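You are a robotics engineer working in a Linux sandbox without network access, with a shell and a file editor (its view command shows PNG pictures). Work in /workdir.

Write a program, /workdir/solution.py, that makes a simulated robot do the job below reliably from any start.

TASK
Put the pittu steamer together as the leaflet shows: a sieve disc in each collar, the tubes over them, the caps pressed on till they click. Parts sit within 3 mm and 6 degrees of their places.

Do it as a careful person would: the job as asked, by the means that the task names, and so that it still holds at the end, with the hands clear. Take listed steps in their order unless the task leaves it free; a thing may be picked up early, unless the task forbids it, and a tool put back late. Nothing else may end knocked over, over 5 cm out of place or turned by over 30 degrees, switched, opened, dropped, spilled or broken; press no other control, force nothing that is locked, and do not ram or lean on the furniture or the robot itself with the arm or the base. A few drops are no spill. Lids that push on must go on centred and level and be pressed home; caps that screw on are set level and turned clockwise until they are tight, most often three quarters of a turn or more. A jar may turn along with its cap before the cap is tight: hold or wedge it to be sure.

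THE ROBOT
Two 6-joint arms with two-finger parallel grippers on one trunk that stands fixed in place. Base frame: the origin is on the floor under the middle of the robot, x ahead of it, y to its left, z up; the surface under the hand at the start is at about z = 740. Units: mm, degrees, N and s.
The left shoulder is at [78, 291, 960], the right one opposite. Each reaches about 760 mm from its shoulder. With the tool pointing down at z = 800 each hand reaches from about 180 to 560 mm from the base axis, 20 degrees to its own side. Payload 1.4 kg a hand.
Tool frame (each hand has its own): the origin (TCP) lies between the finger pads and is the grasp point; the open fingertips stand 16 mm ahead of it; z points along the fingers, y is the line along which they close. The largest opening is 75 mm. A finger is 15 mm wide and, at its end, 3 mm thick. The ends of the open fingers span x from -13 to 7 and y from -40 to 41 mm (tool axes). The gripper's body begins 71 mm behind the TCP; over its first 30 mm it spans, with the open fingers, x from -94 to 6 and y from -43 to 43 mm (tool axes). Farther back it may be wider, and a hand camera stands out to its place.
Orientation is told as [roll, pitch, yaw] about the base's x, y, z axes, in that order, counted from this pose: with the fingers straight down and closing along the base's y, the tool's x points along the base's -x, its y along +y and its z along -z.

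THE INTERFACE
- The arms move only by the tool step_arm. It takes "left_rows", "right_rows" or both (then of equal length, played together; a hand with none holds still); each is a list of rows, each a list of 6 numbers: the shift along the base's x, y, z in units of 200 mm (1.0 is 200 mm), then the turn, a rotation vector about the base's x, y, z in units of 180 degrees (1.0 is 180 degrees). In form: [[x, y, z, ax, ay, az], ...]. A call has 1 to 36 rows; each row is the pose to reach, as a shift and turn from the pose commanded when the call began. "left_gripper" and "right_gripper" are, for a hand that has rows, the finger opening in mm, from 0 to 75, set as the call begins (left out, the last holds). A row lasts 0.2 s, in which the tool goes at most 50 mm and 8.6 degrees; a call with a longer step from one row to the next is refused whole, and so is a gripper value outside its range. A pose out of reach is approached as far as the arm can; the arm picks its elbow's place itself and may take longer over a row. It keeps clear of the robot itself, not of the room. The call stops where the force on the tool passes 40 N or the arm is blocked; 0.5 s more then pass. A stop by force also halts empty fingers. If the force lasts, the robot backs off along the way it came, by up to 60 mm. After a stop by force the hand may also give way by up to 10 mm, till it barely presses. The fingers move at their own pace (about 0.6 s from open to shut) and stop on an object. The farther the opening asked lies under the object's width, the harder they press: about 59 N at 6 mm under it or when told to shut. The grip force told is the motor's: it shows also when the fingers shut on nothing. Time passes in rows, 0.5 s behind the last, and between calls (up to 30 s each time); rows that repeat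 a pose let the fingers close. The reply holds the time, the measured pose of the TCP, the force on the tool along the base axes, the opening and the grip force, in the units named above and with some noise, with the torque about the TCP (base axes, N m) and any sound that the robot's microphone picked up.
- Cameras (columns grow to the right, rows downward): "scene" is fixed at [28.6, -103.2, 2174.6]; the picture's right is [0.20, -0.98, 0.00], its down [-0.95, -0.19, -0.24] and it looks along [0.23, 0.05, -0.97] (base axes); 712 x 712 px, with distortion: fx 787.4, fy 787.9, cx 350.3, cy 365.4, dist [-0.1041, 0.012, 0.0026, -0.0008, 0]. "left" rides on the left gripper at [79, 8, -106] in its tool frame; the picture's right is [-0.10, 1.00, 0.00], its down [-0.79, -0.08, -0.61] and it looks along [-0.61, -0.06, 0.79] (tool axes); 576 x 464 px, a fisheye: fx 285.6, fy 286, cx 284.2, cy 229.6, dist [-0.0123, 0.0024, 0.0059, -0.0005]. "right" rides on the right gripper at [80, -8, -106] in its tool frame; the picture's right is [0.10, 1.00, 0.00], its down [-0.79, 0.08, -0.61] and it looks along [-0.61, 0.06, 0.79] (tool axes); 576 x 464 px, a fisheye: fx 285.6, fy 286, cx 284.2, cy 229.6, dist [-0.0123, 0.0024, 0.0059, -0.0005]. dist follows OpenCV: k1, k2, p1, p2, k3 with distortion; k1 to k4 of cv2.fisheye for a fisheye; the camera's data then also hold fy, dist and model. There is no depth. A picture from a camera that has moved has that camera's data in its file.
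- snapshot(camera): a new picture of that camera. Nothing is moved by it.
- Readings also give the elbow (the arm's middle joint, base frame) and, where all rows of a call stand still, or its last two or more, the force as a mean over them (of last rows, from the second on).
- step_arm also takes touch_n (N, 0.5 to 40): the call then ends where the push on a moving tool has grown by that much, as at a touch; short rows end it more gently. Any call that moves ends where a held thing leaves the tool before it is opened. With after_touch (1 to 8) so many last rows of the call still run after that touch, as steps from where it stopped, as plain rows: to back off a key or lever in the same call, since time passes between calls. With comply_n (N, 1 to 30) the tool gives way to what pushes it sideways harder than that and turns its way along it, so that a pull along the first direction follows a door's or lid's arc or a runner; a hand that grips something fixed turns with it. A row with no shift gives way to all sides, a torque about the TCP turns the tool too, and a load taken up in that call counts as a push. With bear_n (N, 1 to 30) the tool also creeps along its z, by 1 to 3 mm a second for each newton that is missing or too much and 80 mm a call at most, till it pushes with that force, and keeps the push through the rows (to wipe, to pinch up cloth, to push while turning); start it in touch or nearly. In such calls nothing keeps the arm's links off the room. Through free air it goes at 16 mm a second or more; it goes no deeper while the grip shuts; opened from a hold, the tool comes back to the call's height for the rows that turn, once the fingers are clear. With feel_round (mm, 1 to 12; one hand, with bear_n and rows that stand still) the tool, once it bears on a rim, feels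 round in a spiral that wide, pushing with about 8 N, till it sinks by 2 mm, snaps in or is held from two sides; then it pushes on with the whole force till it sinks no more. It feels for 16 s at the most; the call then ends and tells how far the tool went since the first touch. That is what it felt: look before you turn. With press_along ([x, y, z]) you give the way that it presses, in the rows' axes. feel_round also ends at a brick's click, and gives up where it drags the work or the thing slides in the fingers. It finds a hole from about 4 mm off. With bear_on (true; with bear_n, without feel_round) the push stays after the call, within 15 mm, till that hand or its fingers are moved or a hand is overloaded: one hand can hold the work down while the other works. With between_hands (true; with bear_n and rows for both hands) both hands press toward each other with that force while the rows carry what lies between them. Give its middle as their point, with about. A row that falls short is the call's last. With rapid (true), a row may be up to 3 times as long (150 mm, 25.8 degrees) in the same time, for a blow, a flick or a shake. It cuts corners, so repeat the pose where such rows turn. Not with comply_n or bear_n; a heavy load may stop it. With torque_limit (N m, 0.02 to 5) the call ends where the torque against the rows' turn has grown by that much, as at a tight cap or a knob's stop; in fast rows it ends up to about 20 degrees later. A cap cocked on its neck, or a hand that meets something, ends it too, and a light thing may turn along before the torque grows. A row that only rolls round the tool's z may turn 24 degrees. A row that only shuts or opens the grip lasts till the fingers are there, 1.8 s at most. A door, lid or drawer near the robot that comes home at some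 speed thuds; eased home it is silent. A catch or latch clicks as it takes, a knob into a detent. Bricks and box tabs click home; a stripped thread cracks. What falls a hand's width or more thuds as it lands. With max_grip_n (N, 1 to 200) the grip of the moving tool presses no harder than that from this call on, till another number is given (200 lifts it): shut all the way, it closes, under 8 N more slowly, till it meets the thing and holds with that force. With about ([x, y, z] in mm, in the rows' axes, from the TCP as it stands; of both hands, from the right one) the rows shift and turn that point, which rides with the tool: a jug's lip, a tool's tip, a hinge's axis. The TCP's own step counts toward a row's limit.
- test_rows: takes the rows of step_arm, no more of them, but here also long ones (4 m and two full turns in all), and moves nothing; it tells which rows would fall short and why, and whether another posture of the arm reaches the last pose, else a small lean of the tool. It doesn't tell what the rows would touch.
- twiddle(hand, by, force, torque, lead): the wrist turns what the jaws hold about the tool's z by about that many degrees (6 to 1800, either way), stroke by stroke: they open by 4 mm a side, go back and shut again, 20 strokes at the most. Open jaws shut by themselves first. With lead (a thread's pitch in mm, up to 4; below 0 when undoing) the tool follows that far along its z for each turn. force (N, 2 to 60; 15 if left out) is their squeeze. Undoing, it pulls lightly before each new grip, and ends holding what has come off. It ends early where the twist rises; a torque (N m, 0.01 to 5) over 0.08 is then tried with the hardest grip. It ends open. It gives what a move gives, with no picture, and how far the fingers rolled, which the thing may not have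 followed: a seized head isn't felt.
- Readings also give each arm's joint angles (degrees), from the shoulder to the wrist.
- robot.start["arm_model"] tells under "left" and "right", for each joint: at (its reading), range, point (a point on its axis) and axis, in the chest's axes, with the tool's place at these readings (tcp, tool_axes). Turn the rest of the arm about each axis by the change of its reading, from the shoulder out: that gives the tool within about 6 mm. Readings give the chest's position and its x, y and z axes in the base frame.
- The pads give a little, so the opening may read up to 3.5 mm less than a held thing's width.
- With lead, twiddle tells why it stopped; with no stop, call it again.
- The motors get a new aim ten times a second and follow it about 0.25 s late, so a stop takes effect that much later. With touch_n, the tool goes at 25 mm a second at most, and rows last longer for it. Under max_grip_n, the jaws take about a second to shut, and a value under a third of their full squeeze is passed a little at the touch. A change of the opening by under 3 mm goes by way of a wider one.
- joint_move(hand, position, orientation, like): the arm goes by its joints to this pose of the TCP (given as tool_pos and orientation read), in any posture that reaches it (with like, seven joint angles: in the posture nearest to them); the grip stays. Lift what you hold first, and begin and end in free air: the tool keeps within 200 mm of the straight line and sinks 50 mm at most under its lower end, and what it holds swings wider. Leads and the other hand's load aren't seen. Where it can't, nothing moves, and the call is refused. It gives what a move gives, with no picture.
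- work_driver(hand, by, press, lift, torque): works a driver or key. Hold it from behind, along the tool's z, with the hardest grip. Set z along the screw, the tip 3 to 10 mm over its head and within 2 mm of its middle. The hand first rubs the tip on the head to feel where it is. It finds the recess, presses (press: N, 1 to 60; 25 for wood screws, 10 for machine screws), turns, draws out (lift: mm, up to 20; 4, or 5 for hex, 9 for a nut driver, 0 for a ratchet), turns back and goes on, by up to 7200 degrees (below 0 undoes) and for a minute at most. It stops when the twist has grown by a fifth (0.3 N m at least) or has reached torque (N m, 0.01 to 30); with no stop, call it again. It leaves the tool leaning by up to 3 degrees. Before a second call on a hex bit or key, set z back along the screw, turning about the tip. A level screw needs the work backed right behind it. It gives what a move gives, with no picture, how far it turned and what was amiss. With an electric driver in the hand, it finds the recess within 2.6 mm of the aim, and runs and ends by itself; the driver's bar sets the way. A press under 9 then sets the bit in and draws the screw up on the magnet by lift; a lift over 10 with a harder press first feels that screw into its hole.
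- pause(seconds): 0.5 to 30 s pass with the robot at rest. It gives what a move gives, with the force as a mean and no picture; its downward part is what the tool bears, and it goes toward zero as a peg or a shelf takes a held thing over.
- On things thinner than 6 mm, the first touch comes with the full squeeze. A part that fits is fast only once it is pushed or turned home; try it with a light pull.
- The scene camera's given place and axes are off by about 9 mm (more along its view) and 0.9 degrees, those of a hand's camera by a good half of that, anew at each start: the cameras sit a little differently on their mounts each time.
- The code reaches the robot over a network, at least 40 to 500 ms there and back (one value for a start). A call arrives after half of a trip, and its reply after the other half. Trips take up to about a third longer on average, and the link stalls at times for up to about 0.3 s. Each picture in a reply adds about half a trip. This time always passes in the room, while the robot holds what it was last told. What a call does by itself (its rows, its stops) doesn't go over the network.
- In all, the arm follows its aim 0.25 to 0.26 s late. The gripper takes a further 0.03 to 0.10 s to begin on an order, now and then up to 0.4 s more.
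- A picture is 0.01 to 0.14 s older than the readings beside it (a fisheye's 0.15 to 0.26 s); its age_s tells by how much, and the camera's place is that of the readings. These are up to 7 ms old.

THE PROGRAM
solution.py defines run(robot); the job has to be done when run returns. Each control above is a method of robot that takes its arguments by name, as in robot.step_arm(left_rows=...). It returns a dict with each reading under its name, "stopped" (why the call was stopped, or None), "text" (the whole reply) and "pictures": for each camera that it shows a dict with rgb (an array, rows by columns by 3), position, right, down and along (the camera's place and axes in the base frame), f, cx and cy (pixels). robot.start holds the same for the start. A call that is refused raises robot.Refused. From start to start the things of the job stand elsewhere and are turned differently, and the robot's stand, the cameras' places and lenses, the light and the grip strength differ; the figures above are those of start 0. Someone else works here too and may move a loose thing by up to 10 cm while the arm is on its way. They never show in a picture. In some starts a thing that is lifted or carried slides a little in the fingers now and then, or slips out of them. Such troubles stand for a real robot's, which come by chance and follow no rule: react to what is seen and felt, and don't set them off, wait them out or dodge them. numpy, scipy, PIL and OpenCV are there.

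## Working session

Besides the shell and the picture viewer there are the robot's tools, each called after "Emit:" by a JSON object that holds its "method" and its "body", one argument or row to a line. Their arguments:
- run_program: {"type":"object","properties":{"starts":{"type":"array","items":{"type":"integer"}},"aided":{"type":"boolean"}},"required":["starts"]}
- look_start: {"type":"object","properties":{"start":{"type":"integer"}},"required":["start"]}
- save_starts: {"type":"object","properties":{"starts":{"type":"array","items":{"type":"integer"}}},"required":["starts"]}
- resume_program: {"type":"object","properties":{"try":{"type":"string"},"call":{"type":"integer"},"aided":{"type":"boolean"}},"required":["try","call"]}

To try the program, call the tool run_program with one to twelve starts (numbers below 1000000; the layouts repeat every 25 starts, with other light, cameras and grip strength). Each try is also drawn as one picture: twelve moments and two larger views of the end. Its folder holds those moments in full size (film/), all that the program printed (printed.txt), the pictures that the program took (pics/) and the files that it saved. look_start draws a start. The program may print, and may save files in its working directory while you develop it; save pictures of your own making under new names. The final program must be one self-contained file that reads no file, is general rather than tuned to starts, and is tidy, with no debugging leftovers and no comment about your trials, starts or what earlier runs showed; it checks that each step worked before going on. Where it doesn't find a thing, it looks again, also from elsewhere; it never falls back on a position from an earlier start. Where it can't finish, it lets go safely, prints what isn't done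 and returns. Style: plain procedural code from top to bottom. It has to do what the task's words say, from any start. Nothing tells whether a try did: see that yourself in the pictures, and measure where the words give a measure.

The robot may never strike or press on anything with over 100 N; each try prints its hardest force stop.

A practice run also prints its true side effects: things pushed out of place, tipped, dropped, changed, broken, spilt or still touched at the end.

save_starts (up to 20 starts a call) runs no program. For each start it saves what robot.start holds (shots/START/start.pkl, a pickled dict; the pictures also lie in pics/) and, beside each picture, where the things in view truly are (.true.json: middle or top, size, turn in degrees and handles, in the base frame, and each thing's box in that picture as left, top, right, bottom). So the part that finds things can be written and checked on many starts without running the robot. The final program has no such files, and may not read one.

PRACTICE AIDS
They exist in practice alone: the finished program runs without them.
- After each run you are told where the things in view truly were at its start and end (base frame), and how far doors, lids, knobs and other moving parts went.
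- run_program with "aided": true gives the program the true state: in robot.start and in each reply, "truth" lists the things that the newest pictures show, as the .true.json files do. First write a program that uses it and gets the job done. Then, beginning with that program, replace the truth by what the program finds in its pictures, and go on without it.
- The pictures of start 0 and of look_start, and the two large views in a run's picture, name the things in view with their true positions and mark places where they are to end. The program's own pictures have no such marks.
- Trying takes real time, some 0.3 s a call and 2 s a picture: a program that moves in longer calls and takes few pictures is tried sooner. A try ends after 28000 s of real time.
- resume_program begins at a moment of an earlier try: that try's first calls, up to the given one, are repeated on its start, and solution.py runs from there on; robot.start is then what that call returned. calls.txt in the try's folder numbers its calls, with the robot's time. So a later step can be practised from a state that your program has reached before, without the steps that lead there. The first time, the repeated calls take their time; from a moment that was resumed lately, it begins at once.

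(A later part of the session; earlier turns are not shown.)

```bash
cd /workdir; ls; wc -l src/*; cat src/5_planner*
```

```text
__pycache__
build.sh
dev
pics
runs
shots
solution.py
src
src_v1
src_v2
src_v3
src_v4
src_v5
start0
tools
versions
view
   366 src/1_geometry.py
   496 src/2_vision.py
    90 src/3_job.py
   124 src/4_motion.py
   349 src/5_planner.py
   269 src/6_survey.py
   249 src/7_handling.py
    86 src/8_main.py
  2029 total


# ---------------------------------------------------------------- keeping clear

REST = np.array([-12.0, -22.0, 105.0, 76.0, 90.0, 0.0])
CLUTTER_HEIGHT = 270.0
TRUNK = ((190.0, 865.0), (130.0, 1000.0))
ROOMY = 30.0
TIGHT = 5.0


def on_map(values, points):
    """The values of a map of the table under points."""
    cells = np.clip(np.round((points[..., :2] - AREA_CORNER) / CELL).astype(int), 0, np.array(AREA_CELLS) - 1)
    return values[cells[..., 0], cells[..., 1]]


def gaps_to(part, points):
    """The distance from each point to the part."""
    local = carry(inv(part_pose(part)), points)
    out, z = np.hypot(local[..., 0], local[..., 1]), local[..., 2]
    return np.min([np.hypot(np.maximum(out - radius, 0), np.maximum(np.maximum(low - z, z - high), 0))
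                   for radius, low, high in SHAPES[part["kind"]]["solids"]], axis=0)


def clearance(job, arm, postures, opening, load=None, skip=()):
    """The least gap between the arm with its load (kind, pose in the tool's frame) and all else, for each posture.

    The parts in skip are meant to be touched by the fingers and the load, and so is the table, by the load.
    """
    centres, radii = body_balls(arm, postures, opening)
    gaps = centres[..., 2] - TABLE - radii + 14 * (radii < 2)
    if load is not None:
        points = carry(links(arm["hand"], true_base(arm), postures)[-1] @ load[1], skin(load[0]))
        centres, radii = np.concatenate([centres, points], 1), np.r_[radii, np.zeros(points.shape[1])]
        gaps = np.c_[gaps, points[..., 2] - TABLE + (ROOMY if skip else 0)]
    for front, top in TRUNK:
        beside = np.hypot(np.maximum(centres[..., 0] - front, 0), np.maximum(centres[..., 2] - top, 0))
        gaps = np.minimum(gaps, np.where(radii < 40, beside - radii + 8, np.inf))
    above = np.maximum(centres[..., 2] - TABLE - CLUTTER_HEIGHT, 0)
    room = on_map(job["room"], centres) + job["leeway"]
    gaps = np.minimum(gaps, np.where(above > 0, np.hypot(np.maximum(room, 0), above), room) - radii)
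    for part in known(job):
        if part["arm"] is None and (part in skip or part not in job["ignored"]):
            gaps = np.minimum(gaps, gaps_to(part, centres) - radii + ROOMY * (radii < 2) * (part in skip))
    for other in job["arms"].values():
        if other is not arm:
            balls, sizes = body_balls(other, true_joints(other)[None], other["opening"])
            for ball, size in zip(balls[0, sizes > 10][::2], sizes[sizes > 10][::2]):
                gaps = np.minimum(gaps, norm(centres - ball, axis=2) - radii - size - 40)
    return gaps.min(1)


def route(job, arm, goal, opening):
    """The postures by which to reach goal with room to spare, or None where there is no way."""
    nodes, load = [true_joints(arm), goal, REST], arm["held"] and (arm["held"]["kind"], arm["held"]["pose"])
    for end in nodes[:2]:
        pose = tool_pose(arm, end)
        inward = -circle(np.radians([bearing_of(arm["hand"], pose[:3, 3])]))[0]
        detours = [joints_for(arm, shift(*(inward * pull + UP * rise)) @ pose)
                   for rise in (0, 50, 110, 170, 230) for pull in (0, 70, 150) if rise or pull]
        nodes += [joints for joints in detours if joints is not None]
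    nodes = np.array(nodes)
    lengths = norm((nodes[:, None] - nodes) * (8, 8, 6, 4, 3, 1.5), axis=2)
    weights, checked = lengths + 60, np.zeros(lengths.shape, bool)
    least = min(2, clearance(job, arm, nodes[:1], opening, load)[0] - 2)
    while True:
        totals, before = dijkstra(weights, indices=0, return_predecessors=True)
        path = [1]
        while path[0]:
            path.insert(0, before[path[0]])
        legs = [(a, b) for a, b in zip(path, path[1:]) if not checked[a, b]]
        if not legs:
            log("  route", len(path) - 1, round(totals[1]), len(nodes), checked.sum() // 2, level=2)  #dev
            return nodes[path[1:]] if totals[1] < 1e6 else None
        for a, b in legs:
            postures = np.linspace(nodes[a], nodes[b], int(lengths[a, b] / 18) + 3)[1:-1]
            gaps = clearance(job, arm, postures, opening, load)
            crowding = np.mean(np.maximum(ROOMY + 10 - gaps, 0) ** 2) / 40
            weights[a, b] = weights[b, a] = 60 + lengths[a, b] * (1 + crowding) + 1e6 * (gaps.min() < least)
            checked[a, b] = checked[b, a] = True


# ---------------------------------------------------------------- choosing grips and places
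# A grip: at is the point of the part that is gripped, ahead how far that lies beyond the TCP, width the part's width
# there, open the opening round it, back how far from it the empty hand waits, leans how the fingers may lean.
# A grip with tips is for a part that has fallen over. At each lean it is let go that far from upright: it then
# rights itself or, tipped by more than FALLEN, lies where it can be gripped better.
# A step: the part goes on a part of another kind, at one of points, depth deep and no more than so far askew;
# it arrives so high over its seat, best within reach of a shoulder.
# A hold: the tool's pose in the frame of the part, with the tool facing along x.

STEEP, FLAT = (0, 10, 18, 26, 33, 39, 45, 52), (60, 68, 75, 82)
GRIPS = [
    dict(kind="pot", at=(0, 84, 75), ahead=6, width=4.4, open=40, back=50, leans=STEEP),
    dict(kind="pot", at=(0, -84, 75), ahead=6, width=4.4, open=40, back=50, leans=STEEP),
    dict(kind="lid", at=(0, 52, 23), ahead=9, width=48.5, open=68, back=45, leans=STEEP),
    dict(kind="lid", at=(0, -52, 23), ahead=9, width=48.5, open=68, back=45, leans=STEEP),
    dict(kind="disc", at=(0, 0, 16), ahead=9, width=10.5, open=30, back=45, leans=STEEP),
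    dict(kind="tube", at=(0, 0, 76), ahead=0, width=59.0, open=75, back=85, leans=STEEP),
    dict(kind="tube", at=(0, 0, 108), ahead=0, width=53.0, open=75, back=60, leans=FLAT),
    dict(kind="cap", at=(0, 0, 26), ahead=7, width=18.2, open=40, back=40, leans=STEEP),
    dict(kind="disc", at=(0, 0, 1), ahead=9, width=41.0, open=62, back=50,
         leans=(100, 110, -100, -110, 135, 160, -130), tips=(52, 52, -52, -52, 128, 128, -128)),
    dict(kind="tube", at=(0, 0, 72), ahead=3, width=59.0, open=75, back=70,
         leans=(50, 65, -50, -60, 100, 125, -92), tips=(0, 0, 0, 0, 90, 90, -90)),
    dict(kind="tube", at=(0, 0, 108), ahead=3, width=53.0, open=75, back=60, leans=(70, 85, -70, -80), tips=(0,) * 4),
    dict(kind="cap", at=(0, 0, 6), ahead=9, width=58.0, open=75, back=55,
         leans=(100, 112, -100, -112, 148, 173, -140), tips=(52, 52, -52, -52, 141, 141, -141)),
]
STEPS = {
    "lid": dict(on="pot", points=[UP * 74], depth=8, askew=0.4, over=45, reach=520),
    "disc": dict(on="lid", points=[centre + UP * 21 for centre in COLLARS], depth=5, askew=2.8, over=40, reach=505),
    "tube": dict(on="lid", points=[centre + UP * 10 for centre in COLLARS], depth=16, askew=2.8, over=68, reach=485),
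    "cap": dict(on="tube", points=[UP * 114], depth=11, askew=2.8, over=42, reach=455),
}
SWINGS = np.array([0, 20, -20, 40, -40, 65, -65])
ALL_ROUND = np.arange(-120, 121, 15)
FALLEN = 60.0
LIFT = 40.0
AWKWARD = 40.0
NO_PLAN = dict(cost=np.inf, strain=np.inf)


def tool_at(hold, frame, yaw):
    """The tool pose, facing yaw, that has a part lie like frame."""
    return frame @ turn(2, float(yaw)) @ hold


def present_hold(arm):
    """The hold in which the part lies in the hand now."""
    back = inv(arm["held"]["pose"])
    return turn(2, -np.degrees(np.arctan2(-back[0, 1], back[1, 1]))) @ back


def seat_place(seat):
    """A seat is a part and a point in its frame, or None and a point on the table."""
    return np.array(seat[1]) if seat[0] is None else carry(seat[0]["pose"], seat[1])


def height_of_arrival(part, seat):
    return LIFT if seat[0] is None else STEPS[part["kind"]]["over"]


def best_yaw(job, way, frame, yaws, lift, skip, load=None):
    """The least cost of holding a part like frame, lifting it there and drawing back, and the yaw that has it."""
    arm, grip, options = way["arm"], way["grip"], []
    for yaw in yaws:
        pose = tool_at(way["hold"], frame, yaw)
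        swing = abs((yaw - bearing_of(arm["hand"], frame[:3, 3]) + 180) % 360 - 180)
        poses = pose, shift(0, 0, lift) @ pose, pose @ shift(0, 0, -grip["back"] / 2), pose @ shift(0, 0, -grip["back"])
        postures = [joints_for(arm, each) for each in poses if swing < 70 or "tips" in grip]
        if postures and all(joints is not None for joints in postures):
            options.append((yaw, swing, postures))
    if not options:
        return np.inf, None
    yaws, swings, postures = map(np.array, zip(*options))
    laden = clearance(job, arm, postures[:, :2].reshape(-1, 6), grip["open"], load, skip)
    empty = clearance(job, arm, postures[:, 2:].reshape(-1, 6), grip["open"], None, skip)
    gaps = np.minimum(laden, empty).reshape(-1, 2).min(1)
    spare = np.minimum(postures - JOINT_LOW, JOINT_HIGH - postures)[..., 3:].min((1, 2))
    costs = (0.15 * swings + 0.3 * abs(way["lean"] - 20) + np.maximum(62 - postures[..., 2].min(1), 0) ** 2 / 40
             + np.maximum(8 - spare, 0) ** 2 / 4 + np.maximum(ROOMY - gaps, 0) ** 2 / 20)
    costs[gaps < TIGHT] = np.inf
    return costs.min(), yaws[costs.argmin()]


def ways_to_hold(job, kind, fallen=False):
    """Each arm, grip and lean for a kind of part, with the hold and the part's pose over its seat as it is let go."""
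    return [dict(arm=arm, grip=grip, lean=lean, hold=aim(grip["at"], 0.0, float(lean)) @ shift(0, 0, -grip["ahead"]),
                 tip=abs(tip), release=resting(kind, 14 * (0 < abs(tip) < FALLEN), tip))
            for arm in job["arms"].values() for grip in GRIPS if grip["kind"] == kind and ("tips" in grip) == fallen
            for lean, tip in zip(grip["leans"], grip.get("tips", np.zeros(len(grip["leans"]))))]


def ways_to_grip(job, part):
    """Each way to grip a part, with its cost. The lid is gripped by a collar, across the line to its middle."""
    if part["arm"] is not None:
        return [dict(part["arm"]["plan"], hold=present_hold(part["arm"]), cost=0.0)]
    ways, (frame, heading) = [], untwisted(part["pose"])
    skip = stack_of(part) + (known(job, "pot") + known(job, "lid")) * int(frame[2, 3] > TABLE + 60)
    for way in ways_to_hold(job, part["kind"], tilt_of(frame) > FALLEN):
        yaws = bearing_of(way["arm"]["hand"], frame[:3, 3]) + SWINGS
        if part["kind"] == "lid":
            yaws = yaw_of(inv(frame) @ part["pose"]) + np.array([0, 120, 240]) - 90 * np.sign(way["grip"]["at"][1])
        elif "tips" in way["grip"]:
            yaws = [heading + 180 * (way["lean"] < 0)]
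        cost, yaw = best_yaw(job, way, frame, yaws, LIFT, skip)
        cost += 15 * part["failed"].count((way["arm"]["hand"], way["lean"])) + 5 * len(part["failed"])
        if yaw is not None:
            ways.append(dict(way, cost=cost, part=part, grasp=inv(part["pose"]) @ tool_at(way["hold"], frame, yaw)))
    return sorted(ways, key=lambda way: way["cost"])


def strain_at(job, way, part, seat):
    """The cost of setting the part in seat, and the yaw for it. A hand that leans far sees little of the seat."""
    skip, foot, lying = [part] + stack_of(seat[0]) + seated(job, "disc"), seat_place(seat), way["tip"] > FALLEN
    swings = ALL_ROUND[abs(ALL_ROUND) >= 90 * lying] if "tips" in way["grip"] else SWINGS
    cost, yaw = best_yaw(job, dict(way, hold=way["release"] @ way["hold"]), shift(*foot),
                         bearing_of(way["arm"]["hand"], foot) + swings, height_of_arrival(part, seat), skip,
                         (part["kind"], inv(way["hold"])))
    return cost + 4 * max(way["lean"] - 39, 0) * (seat[0] is not None) + 80 * lying, yaw


def plan_move(job, part, seats):
    """The cheapest way to bring part to one of seats, a list of (seat, its own cost), in one go."""
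    best = NO_PLAN
    for way in ways_to_grip(job, part):
        for seat, extra in seats:
            if way["cost"] + extra < best["cost"]:
                strain, yaw = strain_at(job, way, part, seat)
                if way["cost"] + extra + strain < best["cost"]:
                    best = dict(way, cost=way["cost"] + extra + strain, strain=strain, seat=seat, yaw=yaw)
    return best


def cheapest(plans):
    return min([NO_PLAN, *plans], key=lambda plan: plan["cost"])


def shoulder_near(part):
    return nominal_base("left" if part_pose(part)[1, 3] > 0 else "right")[:2, 3]


def free_seats(job, kind):
    """The seats that still wait for this kind of part; those farthest from the arm cost least."""
    taken = [seat_place(part["seat"]) for part in seated(job, kind)]
    seats = [(parent, point) for parent in known(job, STEPS[kind]["on"]) for point in STEPS[kind]["points"]
             if all(norm(seat_place((parent, point)) - place) > 10 for place in taken)]
    shoulder = np.mean([shoulder_near(part) for part in loose(job, kind)], axis=0)
    spans = [norm(seat_place(seat)[:2] - shoulder) for seat in seats]
    return [(seat, (max(spans) - span) * (0.6 if kind == "tube" else 0.1)) for seat, span in zip(seats, spans)]


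def gap_beside(part, places, radius):
    """The gap on the table between a part and something of this radius at one or many places."""
    shape, pose = SHAPES[part["kind"]], part_pose(part)
    reach = np.hypot(shape["radius"], shape["height"] / 2 * norm(pose[:2, 2]))
    return norm(places - middle_of(part["kind"], pose)[:2], axis=-1) - reach - radius


def choose_site(job, pot):
    """Where to build: in easy reach of the arms, with the fewest things to move first."""
    sites = np.vstack([part_pose(pot)[:2, 3], cell_places()[::2, ::2].reshape(-1, 2)])
    if pot["moves"] > 0 or len(pot["failed"]) > 2 or any(part["seat"] for part in known(job)):
        return sites[0]
    costs = np.where((on_map(job["floor"], sites) < 115) | (sites[:, 0] < 395), np.inf, 45.0)
    costs[0] = np.inf if astray(pot) else 0
    for part in loose(job):
        if part is not pot:
            beyond = np.maximum(norm(sites - shoulder_near(part), axis=1) - STEPS[part["kind"]]["reach"], 0)
            costs += beyond**2 / (150 if part["kind"] == "lid" else 450)
            costs[1:] += (gap_beside(part, sites[1:], 96) < 12) * (300 if part["kind"] == "lid" else 22)
    return sites[costs.argmin()]


def plan_aside(job, part, hands=tuple(SIDE)):
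    """A move of the part to a roomy spot on the table, in easy reach of one of hands and out of the steamer's way."""
    spots, radius, seats = cell_places()[::5, ::5].reshape(-1, 2), SHAPES[part["kind"]]["radius"], []
    room = np.min([on_map(job["floor"], spots) - radius, norm(spots - job["site"], axis=1) - 140 - radius]
                  + [gap_beside(other, spots, radius) for other in known(job) if other["arm"] is None], axis=0)
    for hand in hands:
        shoulder = nominal_base(hand)[:2, 3]
        costs = (abs(norm(spots - shoulder, axis=1) - 430) / 10 + np.maximum(60 - room, 0) ** 2 / 60
                 + abs(spots[:, 1] - shoulder[1]) / 40 + np.maximum(norm(job["site"] - shoulder) - 450, 0) / 5)
        costs += sum(60.0 * (norm(spots - place[:2], axis=1) < 90) for place in job["barred"])
        costs[room < 15] = np.inf
        for _ in range(9):
            best = costs.argmin()
            seats.append(((None, np.r_[spots[best], TABLE]), costs[best]))
            costs[norm(spots - spots[best], axis=1) < 70] = np.inf
    return plan_move(job, part, seats)


def plan_rescue(job):
    """A move that puts a fallen part right."""
    return cheapest(plan_aside(job, part) for part in loose(job)
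                    if part["kind"] != "pot" and astray(part) and len(part["failed"]) < 6)


def plan_site(job):
    """The next move toward having the pot on the site, unless it is there."""
    pot = known(job, "pot")[0]
    if norm(job["site"] - pot["pose"][:2, 3]) < 1:
        return NO_PLAN
    in_the_way = [part for part in loose(job) if part is not pot and gap_beside(part, job["site"], 96) < 12]
    if in_the_way:
        return cheapest(plan_aside(job, part) for part in in_the_way)
    return plan_move(job, pot, [((None, np.r_[job["site"], TABLE]), 0)])


def plan_seating(job):
    """A move that seats the next part or, where that is awkward, lays one down for a better hand or hold."""
    kind = next_kind(job)
    parts = [part for part in loose(job, kind) if not astray(part)]
    seats = free_seats(job, kind) if parts else []
    plan = cheapest(plan_move(job, part, seats) for part in parts)
    if plan["strain"] < AWKWARD or not seats:
        return plan
    strain, hand = min((strain_at(job, way, parts[0], seat)[0], way["arm"]["hand"]) for way in ways_to_hold(job, kind)
                       for seat, _ in seats if plan is NO_PLAN or seat is plan["seat"])
    relay = cheapest(plan_aside(job, part, [hand]) for part in parts
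                     if strain + AWKWARD < plan["strain"] and part["moves"] < (5 if plan is NO_PLAN else 2))
    return plan if relay is NO_PLAN else relay


def plan_uncovering(job):
    """While a disc is missing, a move of a tube that it may have fallen into."""
    return cheapest(plan_aside(job, tube) for tube in loose(job, "tube") if missing(job, "disc") and not tube["moves"])


def gap_in(plan, other):
    """The least gap that a plan leaves between the arm and another part, at the grip and at the seat."""
    arm, grip = plan["arm"], plan["grip"]
    ends = (plan["part"]["pose"] @ plan["grasp"],
            tool_at(plan["release"] @ plan["hold"], shift(*seat_place(plan["seat"])), plan["yaw"]))
    postures = [joints_for(arm, pose @ shift(0, 0, -back)) for pose in ends for back in (0, grip["back"])]
    centres, radii = body_balls(arm, np.array([joints for joints in postures if joints is not None]), grip["open"])
    return (gaps_to(other, centres) - radii).min()


def plan_with_room(job, planner, depth):
    """The planner's move or, where loose parts make it far harder than a clear table would, a move of one of them."""
    plan = planner(job)
    if plan["cost"] < AWKWARD or depth == 0:
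        return plan
    movable = [part for part in loose(job) if part["kind"] != "pot" and part["moves"] < 4]
    ideal = planner(dict(job, ignored=movable))
    if ideal["cost"] + AWKWARD < plan["cost"]:
        blockers = [other for other in movable if other is not ideal["part"] and gap_in(ideal, other) < ROOMY]
        for other in sorted(blockers, key=lambda blocker: gap_in(ideal, blocker)):
            clearing = plan_with_room(job, lambda state: plan_aside(state, other), depth - 1)
            if clearing is not NO_PLAN:
                return clearing
    return plan


def plan_next(job):
    """The next move. In turn: what is held, what has fallen, the pot's site, seating a part, and uncovering one."""
    job["site"] = choose_site(job, known(job, "pot")[0])
    for arm in job["arms"].values():
        if arm["held"] is not None:
            part, way = arm["held"], arm["plan"]
            fit = (part["kind"] == next_kind(job) and "tips" not in way["grip"]
                   and part["failed"].count((arm["hand"], way["lean"])) < 2)
            plan = plan_move(job, part, free_seats(job, part["kind"])) if fit else NO_PLAN
            return plan_aside(job, part) if plan is NO_PLAN else plan
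    plans = (plan_with_room(job, planner, 2) for planner in (plan_rescue, plan_site, plan_seating, plan_uncovering))
    return next((plan for plan in plans if plan is not NO_PLAN), NO_PLAN)
```

```bash
cd /workdir; cat src/6_survey*
```

```text
# ---------------------------------------------------------------- looking

VIEWS = (((340, 230, 1000), -25, 10), ((370, 340, 970), 15, 15), ((470, 200, 980), 0, 30), ((260, 310, 990), -10, 8))
SURE = {"lid": 0.6, "pot": 0.7, "cap": 0.72, "disc": 0.62, "tube": 0.45}
FALLS = {  # how a fallen part may lie: the height of what bears it, and its tilt
    "pot": ((0, 12), (0, 24)),
    "lid": ((0, 14), (0, 28), (0, 42), (0, 56), (80, 0), (66, 12)),
    "disc": ((0, 128), (84, 0), (86, 22), (97, 0)),
    "cap": ((0, 141), (84, 20), (99, 0), (205, 0), (190, 25)),
    "tube": ((0, 90), (84, 0), (99, 0), (99, 90)),
}


def view_pose(hand, view):
    (x, y, z), yaw, lean = view
    return aim((x, y * SIDE[hand], z), yaw * SIDE[hand], lean)


def snap(job, camera, fingers_too=False):
    """Takes a picture; with fingers_too, the camera's mount is calibrated by it first."""
    picture = job["robot"].snapshot(camera=camera)["pictures"][camera]
    if fingers_too:
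        fit_mount(job, prepare(job, camera, picture, True))
    shot = prepare(job, camera, picture)
    shot["rgb"] = picture["rgb"]  #dev
    return shot


def check_all(job, shot, first=()):
    """Tracks the parts in the picture, those in first at first and farther round. Returns the total quality.

    A loose part that is missed more often than seen is given up.
    """
    covered = seated(job, "disc") + [pot for pot in known(job, "pot") for lid in known(job, "lid")
                                     if norm(part_pose(lid)[:3, 3] - part_pose(pot)[:3, 3] - UP * 74) < 30]
    total = 0.0
    for part in [*first] + [part for part in known(job) if part not in first]:
        amounts = (1.0, 4.0, 12.0) if part["arm"] else (1.5, 6.0) if part["done"] else (2.5, 10.0)
        fit = None if part in covered else track(job, shot, part, amounts if part in first else (1.0,))
        part["seen"] = fit and True  #dev
        if part in first:
            part["found"] = fit and True
        near = part in first or shot["camera"] == "scene" or norm((part_pose(part) - shot["pose"])[:3, 3]) < 350
        if fit or fit is False and near:
            part["trust"] = min(part["trust"] + 1, 2) if fit else max(part["trust"] - 1, -2)
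            total += fit and fit["quality"]
        if part["trust"] < 0 and part["arm"] is None and not part["done"]:
            log("  GIVENUP", part["kind"], part["pose"][:3, 3])  #dev
            give_up(part)
    shot["pose"] = camera_pose(job, shot["camera"])
    return total


def register(job, shot):
    """Tracks the parts while the camera's place is still in doubt: from several parts in turn, keeping the best."""
    owners = [job, job["scene"], *job["arms"].values(), *job["parts"]]
    before, trials = [dict(owner) for owner in owners], []
    for first in known(job)[:2] + known(job, "cap") + known(job, "disc")[:1] or [None]:
        job["spread"] = job["spread"].copy()
        total = check_all(job, shot, [first] if first else [])
        trials.append((total, [dict(owner) for owner in owners]))
        for owner, state in zip(owners, before):
            owner.update(state)
    log("  register", [round(t[0], 1) for t in trials])  #dev
    for owner, state in zip(owners, max(trials, key=lambda trial: trial[0])[1]):
        owner.update(state)
    shot["pose"] = camera_pose(job, shot["camera"])


def observe(job, camera, first=()):
    """Takes a picture and tracks the parts in it."""
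    shot = snap(job, camera)
    check_all(job, shot, first)
    report(job, shot, first)  #dev
    return shot


def look_again(job, arm, parts):
    """Looks from the other hand for those of the parts that this hand's picture did not show."""
    unsure = [part for part in parts if part["pose"] is not None and not part["found"]]
    if unsure:
        observe(job, next(hand for hand in SIDE if hand != arm["hand"]), unsure)


def vacant_for(job, radius):
    """The cells in the arms' range where something of this radius has room beside the known parts."""
    places = cell_places()
    vacant = np.any([norm(places - nominal_base(hand)[:2, 3], axis=2) < 760 for hand in SIDE], axis=0)
    for other in known(job):
        vacant &= other["arm"] is not None or gap_beside(other, places, radius) > -12
    return vacant


def discover(job, shot):
    """Searches the whole picture for the missing parts, standing on the table."""
    for kind in (kind for kind in SURE if missing(job, kind)):
        radius = SHAPES[kind]["radius"]
        scores, counts = score_map(shot, kind, blockers_of(job, None), shift(0, 0, TABLE), vacant_for(job, radius))
        peaks = best_cells(scores * (counts > 0.3), len(missing(job, kind)) + 4, 1.6 * radius)
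        candidates = [best_turn(shot, kind, shift(*place, TABLE)) for place, score in peaks
                      if score > 0.25 and on_wood(shot, kind, place)]
        job.setdefault("cands", []).extend((shot["camera"], kind, *each) for each in candidates)  #dev
        for pose, score in sorted(candidates, key=lambda candidate: -candidate[1]):
            for part in missing(job, kind)[:1] if score > SURE[kind] else ():
                part.update(pose=pose, trust=0)
                enter(job, shot, part)
                log("found", shot["camera"], kind, pose[:2, 3], round(score, 2))  #dev
                if not track(job, shot, part, (2.0,)):
                    give_up(part)
    measure_room(job)


def may_lie(job, above, kind, pose):
    """Whether a part has room at pose. An empty collar looks much like a disc, but its hole shows from above."""
    middle = middle_of(kind, pose)
    collars = [lid["pose"] @ shift(*point) for lid in known(job, "lid") for point in STEPS["disc"]["points"]]
    if kind == "disc" and any(norm(at[:2, 3] - middle[:2]) < 14 and shows_hole(above, at) for at in collars):
        return False
    gaps = [gaps_to(other, middle) for other in known(job) if other["kind"] not in ("pot", "lid")]
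    return min(gaps, default=np.inf) > 0.3 * SHAPES[kind]["height"] and carry(pose, skin(kind))[:, 2].min() > TABLE - 7


def candidates_for(job, shots, kind, falls):
    """Rough poses in which a part may stand on the table or lie in one of these ways, the likeliest first."""
    blockers, candidates = blockers_of(job, None), []
    blurred = [dict(shot, cues=cv2.GaussianBlur(shot["cues"], (0, 0), 1.2)) for shot in shots]
    on_pot = sum((gap_beside(pot, cell_places(), 0) < 5 for pot in known(job, "pot")), np.zeros(AREA_CELLS)) > 0
    for support, tilt in ((0, 0), *falls):
        region = on_pot if support else vacant_for(job, 0 if tilt else SHAPES[kind]["radius"])
        region = region & (job["floor"] > 0) if tilt else region
        for heading in range(0, 360, 360 if tilt == 0 else 15 if tilt == 90 else 30 if tilt > 30 else 45):
            rest = turn(2, float(heading)) @ resting(kind, TABLE + support, tilt)
            maps = np.array([score_map(shot, kind, blockers, rest, region) for shot in blurred])
            scores = maps.prod(1).sum(0) / (maps[:, 1].sum(0) + 0.7)
            candidates += [(shift(*place, 0) @ rest, score) for place, score in best_cells(scores, 6, 30) if score > 0]
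    return [pose for pose, score in sorted(candidates, key=lambda candidate: -candidate[1])
            if may_lie(job, shots[0], kind, pose)]


def hunt(job, shots, part, falls):
    """Searches several pictures together for a missing part. A place that was tried before counts for less."""
    kind, blockers, tried, fits = part["kind"], blockers_of(job, None), [], [(shift(0, 0, 0), 0.0)]
    for pose in candidates_for(job, shots, kind, falls):
        if len(tried) < 24 and sum(norm(middle_of(kind, pose) - middle) < 30 for middle in tried) < 6:
            tried.append(middle_of(kind, pose))
            turned = max((best_turn(shot, kind, pose) for shot in shots), key=lambda option: option[1])[0]
            fit, score = polish(shots, kind, turned, blockers, job["random"])
            if may_lie(job, shots[0], kind, fit):
                fits.append((fit, score - 0.1 * sum(norm((fit - before)[:3, 3]) < 15 for before in part["hunts"])))
    job["fits"] = fits  #dev
    pose, score = max(fits, key=lambda fit: fit[1])
    part["hunts"].append(pose)
    log("hunted", kind, score, middle_of(kind, pose), tilt_of(pose), untwisted(pose)[1])  #dev
    if score > 0.36:
        part.update(pose=pose, trust=2)
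        forget(job, part, slack_of(part, 3.0) + np.eye(6) * 0.05**2)
        measure_room(job)


def measure_room(job):
    """Maps how far each cell is from other things (room), and from them or the table's edge (floor).

    Where a part stands there is nothing else, and a small patch of clutter there was that part.
    """
    job["clutter"] = ndimage.binary_fill_holes(job["clutter"])
    blobs = ndimage.label(job["clutter"])[0]
    areas = np.bincount(blobs.ravel()) * CELL**2
    for part in (part for part in loose(job) if part["arm"] is None):
        under = gap_beside(part, cell_places(), 0) < 10
        small = areas[blobs] < 3000 + 6 * SHAPES[part["kind"]]["radius"] ** 2
        job["clutter"] &= ~(under | small & np.isin(blobs, blobs[under]))
    job["room"] = CELL * (ndimage.distance_transform_edt(~job["clutter"])
                          - ndimage.distance_transform_edt(job["clutter"]))
    job["floor"] = np.minimum(job["room"], job["inside"])


def enter(job, shot, part):
    """Gives a newly found part the doubt of the camera that found it."""
    forget(job, part, slack_of(part, 4.0) + np.eye(6) * 0.05**2)
    middle = middle_of(part["kind"], part["pose"])
    sight = middle - shot["pose"][:3, 3]
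    effect = camera_effect(job, shot["camera"], middle)[:3]
    tie = np.eye(len(job["spread"]))
    tie[part["slot"]:part["slot"] + 2] += effect[:2] - np.outer(sight[:2] / sight[2], effect[2])
    job["spread"] = tie @ job["spread"] @ tie.T


def table_cells(job, shot):
    """The cells in which the picture shows the bare table, and those in which it shows a thing that is no part."""
    feet = np.dstack([cell_places(), np.full(AREA_CELLS, TABLE)])
    mask, spots, sight = shot["mask"].copy(), pixels(shot, feet), shot["pose"][:3, 3] - feet
    for part in known(job):
        corners = pixels(shot, carry(part_pose(part), skin(part["kind"])))
        cv2.fillConvexPoly(mask, cv2.convexHull(corners.astype(np.int32)), 0)
    shown = sample(cv2.erode(mask, np.ones((9, 9), np.uint8)), spots) > 0.99
    shown &= sight[..., 2] > 0.5 * norm(sight, axis=2)
    wooden = abs(sample(shot["cues"], spots)[..., 2]) < 0.6
    return ndimage.binary_opening(shown & wooden, iterations=2), shown & ~wooden


def map_table(job, shots):
    """Maps the cells that other things take up, and how far each cell lies inside the table's front edge."""
    places, (wood, other) = cell_places(), np.any([table_cells(job, shot) for shot in shots], axis=0)
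    middle = np.flatnonzero(wood.any(0) & (abs(places[0, :, 1]) < 450))
    across, front = places[0, middle, 1], places[wood.argmax(0)[middle], 0, 0]
    slope = min(np.linspace(-0.5, 0.5, 101), key=lambda k: np.ptp(np.percentile(front - k * across, (10, 60))))
    job["inside"] = places[..., 0] - slope * places[..., 1] - np.percentile(front - slope * across, 35)
    clutter = ndimage.binary_opening(other & ~wood & (job["inside"] > 20))
    blobs = ndimage.label(ndimage.binary_dilation(clutter, iterations=4))[0] * clutter
    job["clutter"] = clutter & (np.bincount(blobs.ravel())[blobs] > 160)
    measure_room(job)
    job["dbg"] = wood, other, job["clutter"]  #dev


def follow_steamer(job, shot, lid):
    """Finds the half-built steamer again by its lid, after it has been moved as a whole."""
    old = lid["pose"]
    rest = shift(-old[0, 3], -old[1, 3], 0) @ old
    scores, counts = score_map(shot, "lid", [], rest, gap_beside(lid, cell_places(), 0) < 60)
    place = best_cells(scores * (counts > 0.3), 1, 0)[0][0]
    pose, score = best_turn(shot, "lid", shift(*place, 0) @ rest)
    log("follow", old[:2, 3], place, score)  #dev
    if score > 0.35 and norm(place - old[:2, 3]) > 6:
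        steamer = [part for part in known(job) if lid in stack_of(part) or part in stack_of(lid)]
        moved = np.zeros((len(job["spread"]), 6))
        for part in steamer:
            part["pose"] = pose @ inv(old) @ part["pose"]
            moved[states(part)] = lever(pose[:3, 3], part["pose"][:3, 3])
        job["spread"] += moved @ np.diag([4.0, 4.0, 0, 0, 0, 5.0]) ** 2 @ moved.T
        check_all(job, shot, [lid])


def look_over(job, camera):
    """Checks where everything stands in a new picture, refines the map and searches for what is missing."""
    shot = observe(job, camera)
    for lid in seated(job, "lid"):
        if lid["trust"] < 1:
            follow_steamer(job, shot, lid)
    job["clutter"] &= ~table_cells(job, shot)[0]
    discover(job, shot)
    return shot


def survey(job):
    """Calibrates the cameras, finds the parts and maps the table."""
    for hand, arm in job["arms"].items():
        fit_mount(job, prepare(job, hand, job["robot"].start["pictures"][hand], True))
        take_command(job, arm, REST)
    note(job, job["robot"].pause(seconds=1.0))
    for hand in SIDE:
        snap(job, hand, True)
    shots = [snap(job, "scene")]
    discover(job, shots[0])
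    for hand, arm in job["arms"].items():
        for view in VIEWS:
            glide(job, arm, [joints_for(arm, view_pose(hand, view))])
            shots.append(snap(job, hand))
            (register if view is VIEWS[0] else check_all)(job, shots[-1])
            report(job, shots[-1], known(job))  #dev
            discover(job, shots[-1])
            if view is VIEWS[2]:
                shots.append(look_over(job, "scene"))
        glide(job, arm, [REST])
    shots = [dict(shot, pose=camera_pose(job, "scene")) if shot["camera"] == "scene" else shot for shot in shots]
    for part in missing(job):
        hunt(job, shots, part, ())
    map_table(job, shots)
```

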